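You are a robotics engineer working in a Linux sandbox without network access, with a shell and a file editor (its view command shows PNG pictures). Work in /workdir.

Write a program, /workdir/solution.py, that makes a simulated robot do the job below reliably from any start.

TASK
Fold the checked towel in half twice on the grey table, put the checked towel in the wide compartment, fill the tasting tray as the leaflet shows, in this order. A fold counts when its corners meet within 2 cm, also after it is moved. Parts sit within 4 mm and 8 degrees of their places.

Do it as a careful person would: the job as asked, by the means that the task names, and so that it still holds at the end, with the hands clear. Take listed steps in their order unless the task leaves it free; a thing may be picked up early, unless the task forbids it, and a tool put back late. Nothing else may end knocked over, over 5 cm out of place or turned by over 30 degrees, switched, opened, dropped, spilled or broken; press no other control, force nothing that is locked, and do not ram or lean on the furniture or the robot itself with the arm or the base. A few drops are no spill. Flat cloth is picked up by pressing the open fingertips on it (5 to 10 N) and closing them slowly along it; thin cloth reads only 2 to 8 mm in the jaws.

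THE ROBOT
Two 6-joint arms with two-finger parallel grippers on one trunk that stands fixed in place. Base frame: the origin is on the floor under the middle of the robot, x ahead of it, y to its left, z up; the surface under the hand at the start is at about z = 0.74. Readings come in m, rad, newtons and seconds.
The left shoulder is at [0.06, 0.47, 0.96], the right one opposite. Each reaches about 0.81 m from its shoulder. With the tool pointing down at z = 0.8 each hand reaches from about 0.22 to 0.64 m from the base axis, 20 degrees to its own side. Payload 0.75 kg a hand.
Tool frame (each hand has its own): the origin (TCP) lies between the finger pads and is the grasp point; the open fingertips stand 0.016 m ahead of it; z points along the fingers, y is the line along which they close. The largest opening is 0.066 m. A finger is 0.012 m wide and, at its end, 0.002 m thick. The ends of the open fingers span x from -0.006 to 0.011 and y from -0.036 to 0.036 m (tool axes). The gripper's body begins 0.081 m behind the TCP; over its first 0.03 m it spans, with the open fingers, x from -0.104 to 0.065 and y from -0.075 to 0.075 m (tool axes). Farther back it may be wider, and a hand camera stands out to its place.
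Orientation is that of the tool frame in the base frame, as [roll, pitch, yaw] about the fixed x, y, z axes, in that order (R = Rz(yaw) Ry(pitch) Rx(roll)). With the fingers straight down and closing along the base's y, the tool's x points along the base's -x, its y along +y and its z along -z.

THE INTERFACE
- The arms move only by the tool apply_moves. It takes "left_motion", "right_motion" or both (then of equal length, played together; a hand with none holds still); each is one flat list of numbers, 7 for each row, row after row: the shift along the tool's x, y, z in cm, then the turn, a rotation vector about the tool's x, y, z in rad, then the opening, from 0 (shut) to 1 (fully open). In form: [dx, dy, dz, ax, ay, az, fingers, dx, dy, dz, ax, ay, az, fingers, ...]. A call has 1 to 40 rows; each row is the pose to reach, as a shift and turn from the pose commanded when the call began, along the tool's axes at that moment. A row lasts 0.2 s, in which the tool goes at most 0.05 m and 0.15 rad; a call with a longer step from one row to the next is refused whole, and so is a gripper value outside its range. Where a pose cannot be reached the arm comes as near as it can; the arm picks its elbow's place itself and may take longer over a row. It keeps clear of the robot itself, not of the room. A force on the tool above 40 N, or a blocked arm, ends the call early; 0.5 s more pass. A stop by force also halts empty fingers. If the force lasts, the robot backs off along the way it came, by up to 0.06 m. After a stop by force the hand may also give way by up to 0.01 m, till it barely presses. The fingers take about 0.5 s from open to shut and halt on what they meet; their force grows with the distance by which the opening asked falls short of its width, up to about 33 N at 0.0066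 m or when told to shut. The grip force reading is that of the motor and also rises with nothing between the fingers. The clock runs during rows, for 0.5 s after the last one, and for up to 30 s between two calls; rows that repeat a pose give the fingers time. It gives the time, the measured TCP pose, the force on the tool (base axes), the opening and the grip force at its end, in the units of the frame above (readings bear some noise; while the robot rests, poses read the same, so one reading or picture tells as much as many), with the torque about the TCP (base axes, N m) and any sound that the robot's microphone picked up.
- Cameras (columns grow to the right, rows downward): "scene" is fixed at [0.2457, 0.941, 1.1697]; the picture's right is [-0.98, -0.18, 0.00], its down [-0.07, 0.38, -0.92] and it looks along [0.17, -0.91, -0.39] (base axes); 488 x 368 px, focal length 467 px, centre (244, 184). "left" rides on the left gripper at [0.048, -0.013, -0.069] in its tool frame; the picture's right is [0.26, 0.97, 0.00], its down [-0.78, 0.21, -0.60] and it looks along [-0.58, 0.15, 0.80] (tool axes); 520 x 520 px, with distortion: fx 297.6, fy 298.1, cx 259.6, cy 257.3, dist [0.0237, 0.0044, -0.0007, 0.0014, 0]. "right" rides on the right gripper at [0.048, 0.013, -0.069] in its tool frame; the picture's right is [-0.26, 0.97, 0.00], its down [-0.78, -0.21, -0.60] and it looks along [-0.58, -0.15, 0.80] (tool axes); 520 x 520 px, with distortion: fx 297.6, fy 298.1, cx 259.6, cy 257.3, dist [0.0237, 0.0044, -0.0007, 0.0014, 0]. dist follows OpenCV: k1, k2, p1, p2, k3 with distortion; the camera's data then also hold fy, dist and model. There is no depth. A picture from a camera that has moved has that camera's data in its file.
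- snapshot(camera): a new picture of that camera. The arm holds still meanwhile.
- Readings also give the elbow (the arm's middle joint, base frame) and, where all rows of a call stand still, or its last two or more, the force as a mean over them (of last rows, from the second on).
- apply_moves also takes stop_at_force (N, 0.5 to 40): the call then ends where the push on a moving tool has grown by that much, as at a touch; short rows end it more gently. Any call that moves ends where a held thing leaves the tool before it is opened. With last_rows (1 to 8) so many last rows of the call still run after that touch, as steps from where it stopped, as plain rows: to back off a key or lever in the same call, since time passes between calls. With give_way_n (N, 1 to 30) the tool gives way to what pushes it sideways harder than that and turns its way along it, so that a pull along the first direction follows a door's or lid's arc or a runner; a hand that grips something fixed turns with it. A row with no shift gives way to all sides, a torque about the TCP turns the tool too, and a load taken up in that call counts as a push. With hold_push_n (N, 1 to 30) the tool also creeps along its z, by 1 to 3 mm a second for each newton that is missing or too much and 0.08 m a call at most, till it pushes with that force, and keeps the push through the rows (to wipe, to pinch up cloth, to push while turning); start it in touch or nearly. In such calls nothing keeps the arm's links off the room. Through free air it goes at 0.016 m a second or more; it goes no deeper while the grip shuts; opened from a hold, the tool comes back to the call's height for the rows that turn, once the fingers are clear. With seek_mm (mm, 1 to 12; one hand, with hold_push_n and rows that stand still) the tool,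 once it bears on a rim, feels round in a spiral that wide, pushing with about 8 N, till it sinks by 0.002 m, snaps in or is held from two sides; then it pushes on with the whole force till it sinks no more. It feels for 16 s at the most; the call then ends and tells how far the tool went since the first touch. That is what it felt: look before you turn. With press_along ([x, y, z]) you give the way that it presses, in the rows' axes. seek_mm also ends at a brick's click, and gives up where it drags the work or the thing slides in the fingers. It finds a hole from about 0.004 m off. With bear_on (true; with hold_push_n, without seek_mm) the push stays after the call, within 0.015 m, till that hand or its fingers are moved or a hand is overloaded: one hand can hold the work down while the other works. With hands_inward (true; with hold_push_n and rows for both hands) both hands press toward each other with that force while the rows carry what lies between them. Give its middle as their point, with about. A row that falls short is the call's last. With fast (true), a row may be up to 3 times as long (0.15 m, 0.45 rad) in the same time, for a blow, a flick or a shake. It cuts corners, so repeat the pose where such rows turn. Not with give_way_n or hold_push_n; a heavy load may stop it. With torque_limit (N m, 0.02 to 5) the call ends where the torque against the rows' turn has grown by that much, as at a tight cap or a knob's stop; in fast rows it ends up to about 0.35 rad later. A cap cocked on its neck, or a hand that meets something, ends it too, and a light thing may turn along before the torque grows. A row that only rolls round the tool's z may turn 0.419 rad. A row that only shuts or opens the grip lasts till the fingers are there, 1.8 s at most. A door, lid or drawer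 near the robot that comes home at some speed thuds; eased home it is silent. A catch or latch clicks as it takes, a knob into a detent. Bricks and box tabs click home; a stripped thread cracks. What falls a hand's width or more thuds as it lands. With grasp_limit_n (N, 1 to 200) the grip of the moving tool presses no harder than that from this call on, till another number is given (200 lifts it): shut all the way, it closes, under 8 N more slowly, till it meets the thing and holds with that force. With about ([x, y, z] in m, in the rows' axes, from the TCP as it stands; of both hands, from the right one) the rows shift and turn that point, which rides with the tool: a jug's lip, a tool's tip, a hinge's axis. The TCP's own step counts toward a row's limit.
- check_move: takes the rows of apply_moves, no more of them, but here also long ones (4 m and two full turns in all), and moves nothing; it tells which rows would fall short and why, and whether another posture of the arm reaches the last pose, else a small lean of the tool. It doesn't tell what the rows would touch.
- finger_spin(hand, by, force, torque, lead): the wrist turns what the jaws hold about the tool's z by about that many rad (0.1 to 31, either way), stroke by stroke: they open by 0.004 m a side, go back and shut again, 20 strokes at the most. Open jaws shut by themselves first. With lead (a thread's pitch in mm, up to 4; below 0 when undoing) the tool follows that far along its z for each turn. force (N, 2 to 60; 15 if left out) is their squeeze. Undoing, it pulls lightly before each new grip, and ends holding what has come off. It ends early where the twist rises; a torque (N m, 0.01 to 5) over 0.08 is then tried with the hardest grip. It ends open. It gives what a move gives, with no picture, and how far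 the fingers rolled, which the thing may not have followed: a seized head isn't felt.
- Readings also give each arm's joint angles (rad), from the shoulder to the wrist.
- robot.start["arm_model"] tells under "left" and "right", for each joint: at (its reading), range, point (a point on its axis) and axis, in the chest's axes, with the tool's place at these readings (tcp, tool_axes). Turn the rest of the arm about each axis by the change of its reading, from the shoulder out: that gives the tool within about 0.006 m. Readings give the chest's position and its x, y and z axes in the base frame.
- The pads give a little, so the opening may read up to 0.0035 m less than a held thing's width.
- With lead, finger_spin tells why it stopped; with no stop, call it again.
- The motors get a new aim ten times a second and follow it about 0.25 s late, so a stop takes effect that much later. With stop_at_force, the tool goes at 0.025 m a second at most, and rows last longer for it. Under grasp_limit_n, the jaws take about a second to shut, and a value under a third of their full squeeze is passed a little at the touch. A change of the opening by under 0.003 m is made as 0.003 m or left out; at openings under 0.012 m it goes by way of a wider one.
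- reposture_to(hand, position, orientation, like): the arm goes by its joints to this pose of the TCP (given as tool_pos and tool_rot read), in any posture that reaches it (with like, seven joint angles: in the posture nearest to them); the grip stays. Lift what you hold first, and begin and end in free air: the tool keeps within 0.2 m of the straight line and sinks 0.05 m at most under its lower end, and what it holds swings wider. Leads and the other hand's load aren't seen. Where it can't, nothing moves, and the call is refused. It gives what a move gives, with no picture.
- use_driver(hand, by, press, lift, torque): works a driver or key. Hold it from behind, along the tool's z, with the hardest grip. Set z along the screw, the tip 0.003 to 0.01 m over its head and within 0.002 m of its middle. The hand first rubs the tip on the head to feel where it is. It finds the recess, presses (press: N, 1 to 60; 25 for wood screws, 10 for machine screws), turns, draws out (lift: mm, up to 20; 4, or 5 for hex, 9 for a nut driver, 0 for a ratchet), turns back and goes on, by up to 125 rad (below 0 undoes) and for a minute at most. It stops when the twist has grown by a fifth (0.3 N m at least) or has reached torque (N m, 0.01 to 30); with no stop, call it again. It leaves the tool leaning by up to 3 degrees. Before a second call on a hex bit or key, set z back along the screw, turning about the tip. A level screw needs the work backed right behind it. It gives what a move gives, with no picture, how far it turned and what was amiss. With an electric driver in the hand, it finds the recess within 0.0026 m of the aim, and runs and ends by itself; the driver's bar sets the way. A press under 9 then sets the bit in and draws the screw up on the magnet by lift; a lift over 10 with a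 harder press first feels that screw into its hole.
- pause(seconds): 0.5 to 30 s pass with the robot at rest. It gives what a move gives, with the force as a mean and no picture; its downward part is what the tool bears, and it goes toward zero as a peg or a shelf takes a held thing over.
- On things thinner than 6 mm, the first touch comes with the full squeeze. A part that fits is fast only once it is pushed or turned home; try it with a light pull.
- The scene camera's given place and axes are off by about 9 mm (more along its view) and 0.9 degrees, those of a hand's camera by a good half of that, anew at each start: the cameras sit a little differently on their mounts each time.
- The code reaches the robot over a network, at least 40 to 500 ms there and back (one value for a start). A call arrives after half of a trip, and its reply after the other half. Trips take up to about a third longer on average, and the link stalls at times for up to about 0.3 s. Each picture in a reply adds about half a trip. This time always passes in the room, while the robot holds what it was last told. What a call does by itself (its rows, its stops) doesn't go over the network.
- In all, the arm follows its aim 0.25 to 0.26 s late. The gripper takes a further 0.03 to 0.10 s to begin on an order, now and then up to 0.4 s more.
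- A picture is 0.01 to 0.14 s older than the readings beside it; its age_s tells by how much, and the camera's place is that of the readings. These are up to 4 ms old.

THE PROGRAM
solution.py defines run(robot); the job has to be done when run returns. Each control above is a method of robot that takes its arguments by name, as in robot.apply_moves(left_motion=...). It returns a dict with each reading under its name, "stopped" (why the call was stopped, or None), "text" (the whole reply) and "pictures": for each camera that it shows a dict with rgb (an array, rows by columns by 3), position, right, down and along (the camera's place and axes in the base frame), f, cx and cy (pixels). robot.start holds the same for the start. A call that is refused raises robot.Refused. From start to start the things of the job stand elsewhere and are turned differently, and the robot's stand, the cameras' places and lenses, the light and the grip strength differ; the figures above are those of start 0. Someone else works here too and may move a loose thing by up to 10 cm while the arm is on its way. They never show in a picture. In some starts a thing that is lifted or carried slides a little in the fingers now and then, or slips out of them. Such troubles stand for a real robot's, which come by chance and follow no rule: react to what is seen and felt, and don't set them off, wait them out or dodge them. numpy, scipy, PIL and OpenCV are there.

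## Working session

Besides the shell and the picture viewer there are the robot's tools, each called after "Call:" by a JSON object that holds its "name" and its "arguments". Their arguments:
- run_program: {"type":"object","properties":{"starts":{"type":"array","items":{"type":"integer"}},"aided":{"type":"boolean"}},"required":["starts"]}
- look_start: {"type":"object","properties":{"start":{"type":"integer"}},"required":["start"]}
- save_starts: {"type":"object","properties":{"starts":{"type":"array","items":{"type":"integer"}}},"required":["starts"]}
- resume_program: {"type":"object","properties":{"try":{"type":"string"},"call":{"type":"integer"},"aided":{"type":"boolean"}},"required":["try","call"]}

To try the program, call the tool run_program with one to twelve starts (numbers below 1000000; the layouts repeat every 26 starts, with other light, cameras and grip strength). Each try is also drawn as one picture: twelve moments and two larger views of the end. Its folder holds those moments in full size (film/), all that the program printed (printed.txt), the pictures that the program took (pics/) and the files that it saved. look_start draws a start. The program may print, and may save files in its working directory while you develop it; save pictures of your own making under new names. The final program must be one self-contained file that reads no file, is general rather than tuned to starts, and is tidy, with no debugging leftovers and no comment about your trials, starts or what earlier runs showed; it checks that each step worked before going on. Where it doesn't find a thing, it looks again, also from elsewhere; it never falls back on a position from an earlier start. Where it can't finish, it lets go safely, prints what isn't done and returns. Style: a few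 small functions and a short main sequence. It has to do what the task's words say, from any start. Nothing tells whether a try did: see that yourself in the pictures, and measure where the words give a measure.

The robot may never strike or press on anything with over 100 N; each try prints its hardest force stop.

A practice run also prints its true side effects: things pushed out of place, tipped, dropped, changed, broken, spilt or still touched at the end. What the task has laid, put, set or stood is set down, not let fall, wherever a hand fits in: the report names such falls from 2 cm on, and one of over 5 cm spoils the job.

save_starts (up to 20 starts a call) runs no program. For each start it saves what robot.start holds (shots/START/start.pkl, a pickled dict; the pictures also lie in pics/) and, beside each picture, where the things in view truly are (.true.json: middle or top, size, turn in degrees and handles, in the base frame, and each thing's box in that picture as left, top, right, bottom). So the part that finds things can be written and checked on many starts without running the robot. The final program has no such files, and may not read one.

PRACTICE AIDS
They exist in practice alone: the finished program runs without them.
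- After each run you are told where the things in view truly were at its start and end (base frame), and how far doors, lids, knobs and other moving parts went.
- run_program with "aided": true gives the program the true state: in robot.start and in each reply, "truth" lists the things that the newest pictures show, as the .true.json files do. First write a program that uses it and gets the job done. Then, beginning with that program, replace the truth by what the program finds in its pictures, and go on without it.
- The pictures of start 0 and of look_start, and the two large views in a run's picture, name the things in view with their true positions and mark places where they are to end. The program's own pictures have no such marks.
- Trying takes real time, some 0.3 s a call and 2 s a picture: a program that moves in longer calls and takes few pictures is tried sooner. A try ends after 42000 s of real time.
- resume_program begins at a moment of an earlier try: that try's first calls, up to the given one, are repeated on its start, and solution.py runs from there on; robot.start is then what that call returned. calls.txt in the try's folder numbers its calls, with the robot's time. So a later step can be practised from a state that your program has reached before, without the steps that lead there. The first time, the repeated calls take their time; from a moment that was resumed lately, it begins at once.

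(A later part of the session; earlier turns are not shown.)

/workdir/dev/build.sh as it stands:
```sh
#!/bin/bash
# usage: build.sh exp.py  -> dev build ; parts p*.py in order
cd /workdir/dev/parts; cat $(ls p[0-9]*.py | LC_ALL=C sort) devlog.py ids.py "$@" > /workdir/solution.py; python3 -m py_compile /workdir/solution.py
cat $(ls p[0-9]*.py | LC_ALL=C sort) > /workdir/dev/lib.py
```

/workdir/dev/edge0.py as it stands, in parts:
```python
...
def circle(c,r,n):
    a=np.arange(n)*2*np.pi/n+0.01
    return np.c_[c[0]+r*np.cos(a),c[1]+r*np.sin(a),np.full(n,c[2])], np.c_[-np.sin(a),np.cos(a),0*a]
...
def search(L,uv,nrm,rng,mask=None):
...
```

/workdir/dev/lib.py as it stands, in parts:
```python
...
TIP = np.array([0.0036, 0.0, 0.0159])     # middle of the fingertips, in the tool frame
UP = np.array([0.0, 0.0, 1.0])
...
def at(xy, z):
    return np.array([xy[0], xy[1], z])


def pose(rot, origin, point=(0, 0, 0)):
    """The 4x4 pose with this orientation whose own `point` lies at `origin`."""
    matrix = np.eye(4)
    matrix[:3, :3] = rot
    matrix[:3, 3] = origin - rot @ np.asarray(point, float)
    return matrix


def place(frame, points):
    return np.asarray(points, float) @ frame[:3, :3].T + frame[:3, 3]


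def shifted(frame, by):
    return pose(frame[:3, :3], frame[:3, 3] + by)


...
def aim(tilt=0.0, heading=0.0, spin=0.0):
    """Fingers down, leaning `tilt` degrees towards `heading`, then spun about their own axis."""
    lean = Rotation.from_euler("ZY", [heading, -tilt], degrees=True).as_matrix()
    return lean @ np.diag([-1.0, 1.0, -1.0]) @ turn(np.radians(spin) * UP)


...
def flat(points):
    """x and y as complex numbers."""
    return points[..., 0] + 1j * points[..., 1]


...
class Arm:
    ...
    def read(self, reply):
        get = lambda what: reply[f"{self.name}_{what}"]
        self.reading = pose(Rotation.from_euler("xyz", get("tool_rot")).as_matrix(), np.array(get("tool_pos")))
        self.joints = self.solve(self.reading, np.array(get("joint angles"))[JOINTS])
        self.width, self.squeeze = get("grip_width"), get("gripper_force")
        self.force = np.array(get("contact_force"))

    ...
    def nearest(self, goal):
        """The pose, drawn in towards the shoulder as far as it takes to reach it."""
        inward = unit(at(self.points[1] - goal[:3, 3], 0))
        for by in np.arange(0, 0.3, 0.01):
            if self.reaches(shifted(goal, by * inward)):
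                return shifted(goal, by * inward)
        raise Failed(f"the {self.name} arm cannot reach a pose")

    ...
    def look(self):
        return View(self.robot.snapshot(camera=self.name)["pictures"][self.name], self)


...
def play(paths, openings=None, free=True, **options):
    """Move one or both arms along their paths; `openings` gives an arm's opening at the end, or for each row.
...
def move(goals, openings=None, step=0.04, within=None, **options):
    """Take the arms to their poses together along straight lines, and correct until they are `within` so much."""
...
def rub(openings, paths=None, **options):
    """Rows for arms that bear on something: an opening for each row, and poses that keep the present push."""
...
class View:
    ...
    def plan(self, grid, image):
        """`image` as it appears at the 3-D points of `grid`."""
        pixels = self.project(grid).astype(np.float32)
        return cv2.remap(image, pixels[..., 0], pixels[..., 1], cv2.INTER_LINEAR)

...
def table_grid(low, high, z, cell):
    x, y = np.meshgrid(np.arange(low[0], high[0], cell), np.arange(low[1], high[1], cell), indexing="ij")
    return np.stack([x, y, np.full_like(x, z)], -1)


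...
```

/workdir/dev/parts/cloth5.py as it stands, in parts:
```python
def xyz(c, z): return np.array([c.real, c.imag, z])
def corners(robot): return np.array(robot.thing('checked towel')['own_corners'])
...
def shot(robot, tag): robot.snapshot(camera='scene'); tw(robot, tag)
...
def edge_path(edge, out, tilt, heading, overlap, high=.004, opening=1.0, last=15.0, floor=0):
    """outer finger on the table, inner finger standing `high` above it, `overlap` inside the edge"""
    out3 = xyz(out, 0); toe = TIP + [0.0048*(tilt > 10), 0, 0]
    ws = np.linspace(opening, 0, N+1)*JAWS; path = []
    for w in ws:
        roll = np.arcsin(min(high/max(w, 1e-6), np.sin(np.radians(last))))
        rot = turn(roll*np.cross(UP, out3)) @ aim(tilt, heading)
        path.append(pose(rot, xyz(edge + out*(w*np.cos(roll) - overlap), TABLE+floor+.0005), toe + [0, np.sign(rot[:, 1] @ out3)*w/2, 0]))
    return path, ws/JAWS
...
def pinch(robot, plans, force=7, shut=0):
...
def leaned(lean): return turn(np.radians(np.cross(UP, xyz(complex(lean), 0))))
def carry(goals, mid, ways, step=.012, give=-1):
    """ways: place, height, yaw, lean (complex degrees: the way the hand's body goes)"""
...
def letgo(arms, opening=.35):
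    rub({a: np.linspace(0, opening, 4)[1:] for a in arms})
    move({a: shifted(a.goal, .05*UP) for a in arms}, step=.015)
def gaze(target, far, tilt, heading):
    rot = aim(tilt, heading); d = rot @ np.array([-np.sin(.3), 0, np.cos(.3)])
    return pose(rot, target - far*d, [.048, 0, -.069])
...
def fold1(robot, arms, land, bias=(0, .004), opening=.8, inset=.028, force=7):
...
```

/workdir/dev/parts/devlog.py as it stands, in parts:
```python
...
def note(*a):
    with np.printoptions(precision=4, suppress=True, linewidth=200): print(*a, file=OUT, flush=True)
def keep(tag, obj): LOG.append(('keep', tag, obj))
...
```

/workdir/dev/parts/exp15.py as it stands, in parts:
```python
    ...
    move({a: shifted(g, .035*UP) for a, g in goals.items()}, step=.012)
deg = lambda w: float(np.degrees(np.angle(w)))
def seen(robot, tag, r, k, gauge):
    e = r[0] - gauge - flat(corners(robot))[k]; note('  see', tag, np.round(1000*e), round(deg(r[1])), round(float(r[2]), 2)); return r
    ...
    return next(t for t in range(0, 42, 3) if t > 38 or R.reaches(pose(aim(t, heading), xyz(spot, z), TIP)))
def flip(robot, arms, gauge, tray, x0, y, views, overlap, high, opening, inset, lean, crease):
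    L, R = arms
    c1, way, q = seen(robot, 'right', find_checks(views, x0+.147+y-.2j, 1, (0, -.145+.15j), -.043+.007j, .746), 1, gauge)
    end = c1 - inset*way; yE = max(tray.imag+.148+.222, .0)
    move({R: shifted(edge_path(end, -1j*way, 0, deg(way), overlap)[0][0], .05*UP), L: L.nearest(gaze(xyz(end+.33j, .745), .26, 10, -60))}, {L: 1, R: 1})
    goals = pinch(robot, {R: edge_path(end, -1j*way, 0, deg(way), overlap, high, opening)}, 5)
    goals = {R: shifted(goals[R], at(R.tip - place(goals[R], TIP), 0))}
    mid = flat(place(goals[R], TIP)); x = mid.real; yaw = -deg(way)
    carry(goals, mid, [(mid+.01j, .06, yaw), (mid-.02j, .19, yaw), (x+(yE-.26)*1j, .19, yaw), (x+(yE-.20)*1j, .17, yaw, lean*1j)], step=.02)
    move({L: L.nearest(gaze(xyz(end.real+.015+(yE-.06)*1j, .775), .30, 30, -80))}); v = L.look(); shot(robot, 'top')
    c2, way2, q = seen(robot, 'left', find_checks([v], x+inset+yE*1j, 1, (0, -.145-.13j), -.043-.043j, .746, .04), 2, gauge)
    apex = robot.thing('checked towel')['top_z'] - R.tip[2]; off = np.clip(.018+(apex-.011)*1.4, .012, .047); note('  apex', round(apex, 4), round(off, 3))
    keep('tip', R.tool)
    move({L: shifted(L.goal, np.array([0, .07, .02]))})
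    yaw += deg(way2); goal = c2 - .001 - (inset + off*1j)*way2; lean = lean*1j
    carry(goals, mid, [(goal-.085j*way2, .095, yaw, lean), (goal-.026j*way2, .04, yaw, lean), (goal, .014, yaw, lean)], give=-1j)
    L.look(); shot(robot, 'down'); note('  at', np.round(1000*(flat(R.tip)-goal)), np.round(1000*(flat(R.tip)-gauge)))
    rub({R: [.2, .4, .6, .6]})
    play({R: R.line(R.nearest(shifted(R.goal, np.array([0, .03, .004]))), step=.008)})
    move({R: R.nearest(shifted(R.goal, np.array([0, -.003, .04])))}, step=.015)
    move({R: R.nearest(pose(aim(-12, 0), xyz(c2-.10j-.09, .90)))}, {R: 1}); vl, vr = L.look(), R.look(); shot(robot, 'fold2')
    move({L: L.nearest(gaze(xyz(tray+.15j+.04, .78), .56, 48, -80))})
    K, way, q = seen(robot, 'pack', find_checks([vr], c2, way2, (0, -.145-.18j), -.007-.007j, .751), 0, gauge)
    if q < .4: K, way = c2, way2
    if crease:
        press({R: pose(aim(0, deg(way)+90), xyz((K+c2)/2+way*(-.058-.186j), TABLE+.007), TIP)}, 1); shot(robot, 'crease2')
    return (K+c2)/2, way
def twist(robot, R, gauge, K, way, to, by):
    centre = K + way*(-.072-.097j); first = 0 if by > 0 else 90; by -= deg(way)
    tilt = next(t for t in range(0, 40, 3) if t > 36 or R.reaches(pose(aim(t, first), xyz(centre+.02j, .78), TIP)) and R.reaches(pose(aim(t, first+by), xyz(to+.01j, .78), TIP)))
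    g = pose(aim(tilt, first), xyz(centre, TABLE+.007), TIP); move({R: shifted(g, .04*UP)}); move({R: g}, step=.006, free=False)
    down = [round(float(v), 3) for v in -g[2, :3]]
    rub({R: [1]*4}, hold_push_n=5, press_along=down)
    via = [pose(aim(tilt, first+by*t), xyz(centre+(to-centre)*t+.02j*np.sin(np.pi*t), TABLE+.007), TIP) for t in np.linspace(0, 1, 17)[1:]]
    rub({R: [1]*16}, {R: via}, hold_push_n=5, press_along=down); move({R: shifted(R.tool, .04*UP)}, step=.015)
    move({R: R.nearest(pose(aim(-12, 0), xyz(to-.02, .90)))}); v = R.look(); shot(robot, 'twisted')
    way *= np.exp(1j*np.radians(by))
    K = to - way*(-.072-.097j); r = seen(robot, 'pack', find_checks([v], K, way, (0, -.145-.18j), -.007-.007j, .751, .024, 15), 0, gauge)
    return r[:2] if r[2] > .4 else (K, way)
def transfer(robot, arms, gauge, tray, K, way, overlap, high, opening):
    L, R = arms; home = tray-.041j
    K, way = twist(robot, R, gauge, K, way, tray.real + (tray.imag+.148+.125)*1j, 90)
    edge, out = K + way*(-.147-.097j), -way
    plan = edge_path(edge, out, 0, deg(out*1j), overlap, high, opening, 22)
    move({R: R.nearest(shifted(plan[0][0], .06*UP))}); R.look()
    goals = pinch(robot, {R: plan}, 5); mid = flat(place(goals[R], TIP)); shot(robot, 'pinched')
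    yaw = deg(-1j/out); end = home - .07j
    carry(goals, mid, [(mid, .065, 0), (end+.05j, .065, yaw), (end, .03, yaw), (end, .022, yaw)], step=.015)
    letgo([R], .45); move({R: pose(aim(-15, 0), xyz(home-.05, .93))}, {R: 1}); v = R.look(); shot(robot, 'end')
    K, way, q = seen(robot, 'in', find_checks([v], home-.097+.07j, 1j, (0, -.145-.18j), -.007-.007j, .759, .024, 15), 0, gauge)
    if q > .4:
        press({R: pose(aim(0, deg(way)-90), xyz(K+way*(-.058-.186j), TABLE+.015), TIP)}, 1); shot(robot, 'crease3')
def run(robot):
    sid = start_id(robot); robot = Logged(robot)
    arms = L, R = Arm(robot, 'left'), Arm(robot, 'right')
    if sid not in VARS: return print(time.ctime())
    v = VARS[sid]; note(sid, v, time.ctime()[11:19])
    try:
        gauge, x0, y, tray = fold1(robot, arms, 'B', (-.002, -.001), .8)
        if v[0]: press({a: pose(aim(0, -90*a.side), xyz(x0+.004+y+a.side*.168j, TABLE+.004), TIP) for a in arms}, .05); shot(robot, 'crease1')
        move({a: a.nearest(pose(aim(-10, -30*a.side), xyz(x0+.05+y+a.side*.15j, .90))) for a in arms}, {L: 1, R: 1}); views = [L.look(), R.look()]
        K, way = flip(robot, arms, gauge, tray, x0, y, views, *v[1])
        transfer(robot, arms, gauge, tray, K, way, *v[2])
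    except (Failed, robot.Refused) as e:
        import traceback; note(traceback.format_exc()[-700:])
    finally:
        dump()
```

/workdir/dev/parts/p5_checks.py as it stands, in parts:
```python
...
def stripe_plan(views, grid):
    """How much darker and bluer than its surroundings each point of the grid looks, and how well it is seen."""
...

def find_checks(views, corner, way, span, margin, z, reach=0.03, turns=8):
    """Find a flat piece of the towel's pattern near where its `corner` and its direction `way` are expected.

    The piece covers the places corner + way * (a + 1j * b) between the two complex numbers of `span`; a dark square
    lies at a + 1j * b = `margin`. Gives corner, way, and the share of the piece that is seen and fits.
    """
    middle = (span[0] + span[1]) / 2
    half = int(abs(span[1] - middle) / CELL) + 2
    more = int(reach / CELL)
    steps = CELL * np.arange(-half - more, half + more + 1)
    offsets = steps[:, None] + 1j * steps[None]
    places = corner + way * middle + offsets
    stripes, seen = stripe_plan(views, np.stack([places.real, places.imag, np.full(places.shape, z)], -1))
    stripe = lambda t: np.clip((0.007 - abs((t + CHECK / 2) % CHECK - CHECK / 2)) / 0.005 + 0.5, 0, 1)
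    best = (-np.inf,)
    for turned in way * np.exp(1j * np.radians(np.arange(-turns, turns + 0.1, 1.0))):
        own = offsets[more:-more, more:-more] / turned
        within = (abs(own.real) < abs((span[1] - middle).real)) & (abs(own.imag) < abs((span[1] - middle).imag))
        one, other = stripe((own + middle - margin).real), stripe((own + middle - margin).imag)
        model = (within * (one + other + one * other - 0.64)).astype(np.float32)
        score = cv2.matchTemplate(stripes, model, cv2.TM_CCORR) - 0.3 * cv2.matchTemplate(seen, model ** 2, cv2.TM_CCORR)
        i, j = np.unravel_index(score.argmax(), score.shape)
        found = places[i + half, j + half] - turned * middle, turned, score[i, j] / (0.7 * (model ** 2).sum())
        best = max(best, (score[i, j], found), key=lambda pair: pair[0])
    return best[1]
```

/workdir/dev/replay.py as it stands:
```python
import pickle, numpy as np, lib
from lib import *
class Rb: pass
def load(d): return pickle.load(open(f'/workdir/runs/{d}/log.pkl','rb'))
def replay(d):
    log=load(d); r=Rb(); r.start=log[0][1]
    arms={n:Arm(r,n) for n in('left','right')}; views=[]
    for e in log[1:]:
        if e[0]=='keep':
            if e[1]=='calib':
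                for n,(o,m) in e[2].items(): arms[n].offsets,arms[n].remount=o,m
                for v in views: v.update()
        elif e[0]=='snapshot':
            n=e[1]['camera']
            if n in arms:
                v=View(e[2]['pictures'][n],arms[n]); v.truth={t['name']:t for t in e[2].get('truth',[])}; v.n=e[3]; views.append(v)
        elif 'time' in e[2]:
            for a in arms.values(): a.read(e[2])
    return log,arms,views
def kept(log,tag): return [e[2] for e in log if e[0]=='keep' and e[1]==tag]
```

View /workdir/dev/m.png

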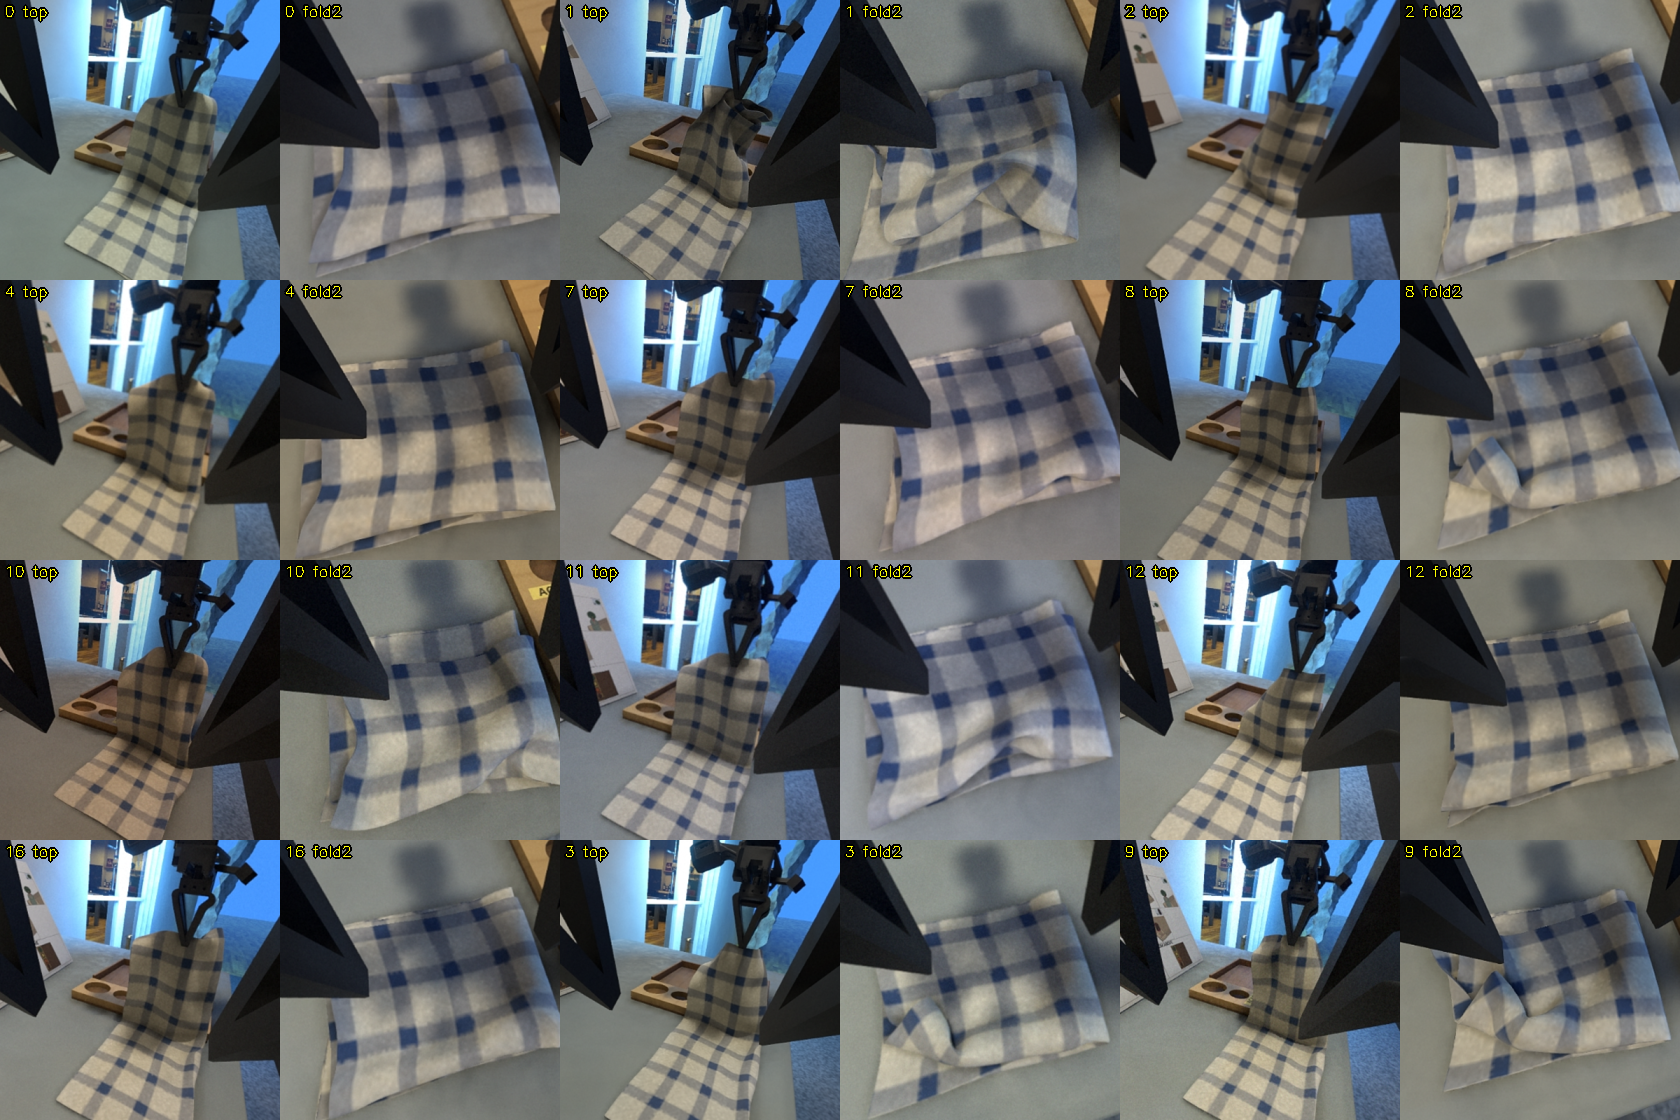

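```bash
cd /workdir/dev; python3 - <<'EOF'
s=open('parts/p5_checks.py').read()
s=s.replace("def find_checks(views, corner, way, span, margin, z, reach=0.03, turns=8):","def find_checks(views, corner, way, span, margin, z, reach=0.03, turns=8, plane=np.eye(4)):")
s=s.replace("stripe_plan(views, np.stack([places.real, places.imag, np.full(places.shape, z)], -1))","stripe_plan(views, place(plane, np.stack([places.real, places.imag, 0 * places.real + z], -1)))")
open('parts/p5_checks.py','w').write(s)
EOF
./build.sh cloth5.py exp15.py
cat > lat2.py <<'EOF'
import sys,time
from replay import *
ims=[]
for s in [0,1,2,4,7,8,10,11,12,16,3,9]:
    log,arms,views=replay(f'019_start{s}')
    g=kept(log,'gauge')[0]; V=views[14:]
    f=lambda tag: flat(kept(log,tag)[0])+g
    tool=kept(log,'tip')[0]; tip=place(tool,TIP)
    v=[v for v in V[2:] if v.arm.name=='left'][0]
    import re; txt=open(f'/workdir/runs/019_start{s}/out.txt').read(); off=float(re.search(r'apex \S+ (\S+)',txt).group(1)); inset=eval(txt.split('\n')[0].split(' ',1)[1].rsplit(' ',1)[0])[1][3]
    c=f('fold2'); c2=f('top')[2]
    plane=pose(np.array([[1,0,0],[0,0,1],[0,-1,0.]]).T,tip)
    out=f'{s:2} c2top {c2.imag*1000:4.0f} true off c1 {1000*(off+(c[1]-c2).imag):3.0f} c0 {1000*(off+(c[0]-c2).imag):3.0f} moved {1000*(c[2]-c2).imag:3.0f} |'
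    for span in ((-inset+.045-.045j,-inset-.045-.125j),(-inset+.035-.05j,-inset-.035-.10j)):
        r=find_checks([v],inset+.04j,1,span,-.043-.007j,0,.024,10,plane)
        line=r[0]-inset*r[1]
        out+=f' v {line.imag*1000:3.0f} x {line.real*1000:3.0f} a {np.degrees(np.angle(r[1])):3.0f} q {r[2]:.2f} |'
    print(out, np.round(v.camera[:3,3]-tip,2))
    gr=table_grid((-.1,-.17),(.1,.04),0,.001); im=v.plan(place(plane,gr),v.rgb).transpose(1,0,2)[::-1,::-1,::-1].copy(); im=np.clip(im*1.6,0,255).astype(np.uint8); cv2.circle(im,(100,40),2,(0,0,255),-1); cv2.putText(im,str(s),(3,14),0,.5,(0,255,255)); ims.append(im)
cv2.imwrite('m.png',cv2.resize(np.vstack([np.hstack(ims[:6]),np.hstack(ims[6:])]),None,fx=1.3,fy=1.3))
EOF
python3 lat2.py
```

```text
 0 c2top  -10 true off c1  60 c0  30 moved   2 | v  50 x  -5 a   5 q 1.26 | v  50 x  -3 a   5 q 1.50 | [-0.03  0.36  0.07]
 1 c2top   -1 true off c1  40 c0  22 moved  25 | v  34 x  24 a   0 q 0.35 | v  17 x -12 a  -9 q 0.26 | [-0.04  0.35  0.06]
 2 c2top   35 true off c1  25 c0  21 moved   2 | v  63 x  -9 a  10 q 0.53 | v  63 x  -7 a  10 q 0.98 | [-0.05  0.35  0.06]
 4 c2top  -10 true off c1  62 c0  50 moved   1 | v  46 x   2 a   0 q 0.94 | v  46 x  -1 a   2 q 0.69 | [-0.04  0.36  0.07]
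 7 c2top   14 true off c1  47 c0  45 moved   1 | v  34 x   0 a   0 q 1.53 | v  34 x  -3 a   2 q 1.65 | [-0.04  0.36  0.07]
 8 c2top   44 true off c1 -30 c0  23 moved   3 | v  60 x  -1 a  -2 q 0.66 | v  64 x -11 a   5 q 1.15 | [-0.04  0.36  0.07]
10 c2top   -9 true off c1  59 c0  44 moved   0 | v  46 x   4 a  -4 q 0.80 | v  46 x   3 a  -2 q 0.71 | [-0.04  0.36  0.07]
11 c2top   14 true off c1  57 c0  53 moved   1 | v  34 x  -4 a   0 q 1.44 | v  34 x  -1 a  -1 q 1.76 | [-0.04  0.35  0.07]
12 c2top   45 true off c1  24 c0  27 moved   7 | v  53 x   9 a -10 q 0.39 | v  54 x   7 a  -5 q 0.79 | [-0.04  0.36  0.08]
16 c2top    8 true off c1  51 c0  50 moved   1 | v  32 x  -4 a   0 q 1.28 | v  32 x  -5 a   2 q 1.71 | [-0.03  0.34  0.06]
 3 c2top   41 true off c1  36 c0  38 moved  20 | v  54 x   5 a  -2 q 0.90 | v  62 x  -1 a   2 q 0.98 | [-0.03  0.36  0.07]
 9 c2top   18 true off c1  55 c0  26 moved   2 | v  27 x   6 a  -8 q 0.79 | v  27 x   9 a -10 q 0.91 | [-0.05  0.36  0.07]
```

View /workdir/dev/m.png

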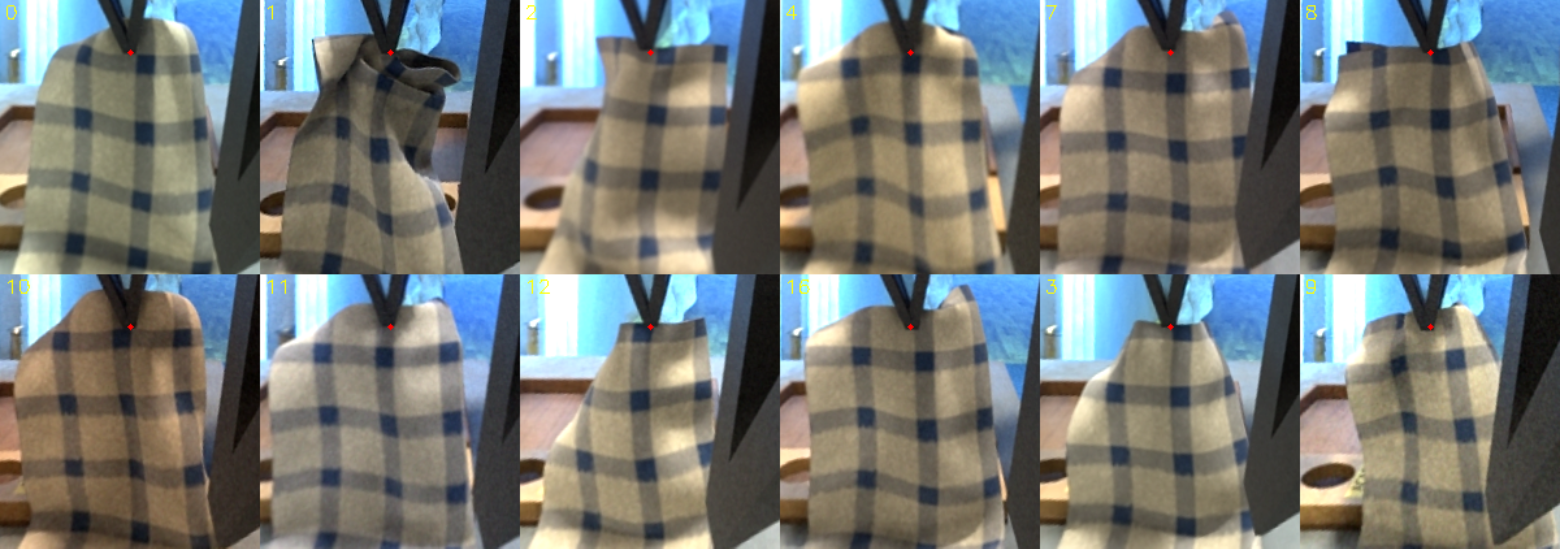

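```bash
cd /workdir/dev
python3 - <<'EOF'
s=open('parts/cloth5.py').read()
s=s.replace("roll = np.arcsin(min(high/max(w, 1e-6)","roll = np.arcsin(min(np.interp(w, [.030, .048], (np.ones(2)*high)[::-1])/max(w, 1e-6)")
open('parts/cloth5.py','w').write(s)
s=open('parts/exp15.py').read()
s=s[s.index('deg = lambda'):]
head='''PROF = {'A': ((.004,.004),15), 'B': ((.003,.005),15), 'C': ((.003,.0065),20), 'D': ((.003,.008),25), 'E': ((.0035,.0055),18), 'F': ((.002,.0065),20)}
#  profiles, inset, transfer (overlap, high, opening, cap)
VARS = {0:('ABC',.086,(.026,.006,.75,22)), 1:('BCD',.086,(.031,.005,.8,22)), 2:('CDE',.086,(.026,.0075,.75,28)), 4:('DEF',.086,(.031,.007,.8,15)),
        7:('EFA',.086,(.026,.005,.75,15)), 8:('FAB',.086,(.021,.006,.7,22)), 10:('FDB',.091,(.026,.006,.75,22)), 11:('AEC',.091,(.031,.005,.8,22)),
        12:('BFD',.091,(.026,.0075,.75,28)), 16:('CAE',.091,(.031,.007,.8,15)), 3:('DBF',.091,(.026,.005,.75,15)), 9:('ECA',.091,(.021,.006,.7,22))}
UPRIGHT = np.array([[1, 0, 0], [0, 0, -1], [0, 1, 0.]])
def gripped(view, R, inset):
    r = find_checks([view], inset+.04j, 1, (-inset+.04-.045j, -inset-.04-.10j), -.043-.007j, 0, .024, 6, pose(UPRIGHT, R.tip))
    return (r[0]-inset*r[1]).imag, r[2]
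'''
s=head+s
a=s.index('def flip('); b=s.index('def twist(')
s=s[:a]+'''def flip(robot, arms, gauge, tray, x0, y, views, profiles, inset):
    L, R = arms; c1 = x0+.147+y-.2j; yE = max(tray.imag+.148+.222, .0); lean = 15j
    for k, name in enumerate(profiles + 'EB'):
        c1, way, q = seen(robot, 'right', find_checks(views, c1, 1, (0, -.145+.15j), -.043+.007j, .746, .04), 1, gauge)
        end = c1 - inset*way; high, cap = PROF[name]
        plan = edge_path(end, -1j*way, 0, deg(way), .051, high, .95, cap)
        move({R: shifted(plan[0][0], .04*UP), L: L.nearest(gaze(xyz(end.real+.015+(yE-.07)*1j, .775), .28, 35, -80))}, {L: 1, R: .95})
        goals = pinch(robot, {R: plan}, 5)
        goals = {R: shifted(goals[R], at(R.tip - place(goals[R], TIP), 0))}
        mid = flat(place(goals[R], TIP)); x = mid.real; yaw = -deg(way); back = -(cap-15)*1j*-1
        carry(goals, mid, [(mid+.02j, .03, 0, back/2), (mid+.06j, .09, 0, back+10j)], step=.02)
        v, q = gripped(L.look(), R, inset); R.look(); shot(robot, 'low'); keep('tip', R.tool); c = corners(robot)
        note('TRY', name, round(1000*v), round(float(q), 1), 'c0,c1', (1000*(c[:2]-R.tip+xyz(gauge, 0))).astype(int)[:, 1:].tolist())
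        if k >= 2 and .024 < v < .041 and q > .7 or k == 4: break
        carry(goals, mid, [(mid+.02j, .03, 0), (mid-.012j, .012, 0), (mid-.012j, .005, 0)], step=.02)
        rub({R: np.linspace(0, .7, 6)[1:]}, {R: [shifted(R.goal, np.array([0, -.004*n, 0])) for n in range(1, 6)]})
        move({R: shifted(R.goal, .04*UP)}, step=.02); move({R: pose(aim(-12, 0), xyz(end+.04j-.02, .88))}, {R: 1}); views = [R.look()]; shot(robot, 'retry')
    carry(goals, mid, [(mid-.02j, .19, yaw, back), (x+(yE-.26)*1j, .19, yaw, back), (x+(yE-.20)*1j, .17, yaw, back+lean)], step=.02)
    view = L.look(); shot(robot, 'top')
    c2, way2, q = seen(robot, 'left', find_checks([view], x+inset+yE*1j, 1, (0, -.145-.13j), -.043-.043j, .746, .04), 2, gauge)
    v2, q = gripped(view, R, inset); note('  high v', round(1000*v2), round(float(q), 1)); keep('tip', R.tool)
    v = v2 if q > .7 else v; off = (v if v < .052 else v-.05) + .018
    move({L: shifted(L.goal, np.array([0, .07, .02]))})
    yaw += deg(way2); goal = c2 + .003 - (inset + off*1j)*way2; lean += back
    carry(goals, mid, [(goal-.085j*way2, .095, yaw, lean), (goal-.026j*way2, .04, yaw, lean), (goal, .014, yaw, lean)], give=-1j)
    rub({R: [.2, .4, .6, .6]})
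    play({R: R.line(R.nearest(shifted(R.goal, np.array([0, .03, .004]))), step=.008)})
    move({R: R.nearest(shifted(R.goal, np.array([0, -.003, .04])))}, step=.015)
    move({R: R.nearest(pose(aim(-12, 0), xyz(c2-.10j-.09, .90)))}, {R: 1}); vl, vr = L.look(), R.look(); shot(robot, 'fold2')
    move({L: L.nearest(gaze(xyz(tray+.15j+.04, .78), .56, 48, -80))})
    K, way, q = seen(robot, 'pack', find_checks([vr], c2, way2, (0, -.145-.18j), -.007-.007j, .751), 0, gauge)
    return ((K+c2)/2, way) if q > .4 else (c2, way2)
'''+s[b:]
a=s.index('def transfer('); b=s.index('def run(')
s=s[:a]+'''def transfer(robot, arms, gauge, tray, K, way, overlap, high, opening, cap):
    L, R = arms; home = tray-.041j
    K, way = twist(robot, R, gauge, K, way, tray.real + (tray.imag+.148+.125)*1j, 90)
    edge, out = K + way*(-.147-.092j), -way
    plan = edge_path(edge, out, 0, deg(out*1j), overlap, high, opening, cap)
    move({R: R.nearest(shifted(plan[0][0], .06*UP))}); R.look()
    goals = pinch(robot, {R: plan}, 5); mid = flat(place(goals[R], TIP)); shot(robot, 'pinched')
    carry(goals, mid, [(mid+.025j, .04, 0)], step=.015); R.look(); shot(robot, 'peeled')
    yaw = deg(-1j/out); end = home - .07j
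    carry(goals, mid, [(mid, .065, 0), (end+.05j, .065, yaw), (end, .03, yaw), (end, .022, yaw)], step=.015)
    letgo([R], .45); move({R: pose(aim(-15, 0), xyz(home-.05, .93))}, {R: 1}); v = R.look(); shot(robot, 'end')
'''+s[b:]
a=s.index("        gauge, x0, y, tray = fold1"); b=s.index("        move({a: a.nearest(pose(aim(-10, -30")
s=s[:a]+"        gauge, x0, y, tray = fold1(robot, arms, 'B', (0, .0015), .8)\n"+s[b:]
s=s.replace("views, *v[1])","views, *v[:2])")
open('parts/exp16.py','w').write(s)
EOF
grep -n "back" parts/exp16.py | head -3; python3 - <<'EOF'
import sys; sys.path.insert(0,'/workdir/dev')
import numpy as np, lib
exec(open('/workdir/dev/lib.py').read()); exec(open('/workdir/dev/parts/cloth5.py').read())
p=edge_path(.3-.17j,-1j,0,0,.051,(.003,.008),.95,25)[0]; print(p[-1][:3,2], (leaned(10j)@p[-1][:3,:3])[:,2])
EOF
```

```text
24:        mid = flat(place(goals[R], TIP)); x = mid.real; yaw = -deg(way); back = -(cap-15)*1j*-1
25:        carry(goals, mid, [(mid+.02j, .03, 0, back/2), (mid+.06j, .09, 0, back+10j)], step=.02)
32:    carry(goals, mid, [(mid-.02j, .19, yaw, back), (x+(yE-.26)*1j, .19, yaw, back), (x+(yE-.20)*1j, .17, yaw, back+lean)], step=.02)
[ 0.          0.42261826 -0.90630779] [ 0.          0.25881905 -0.96592583]
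```

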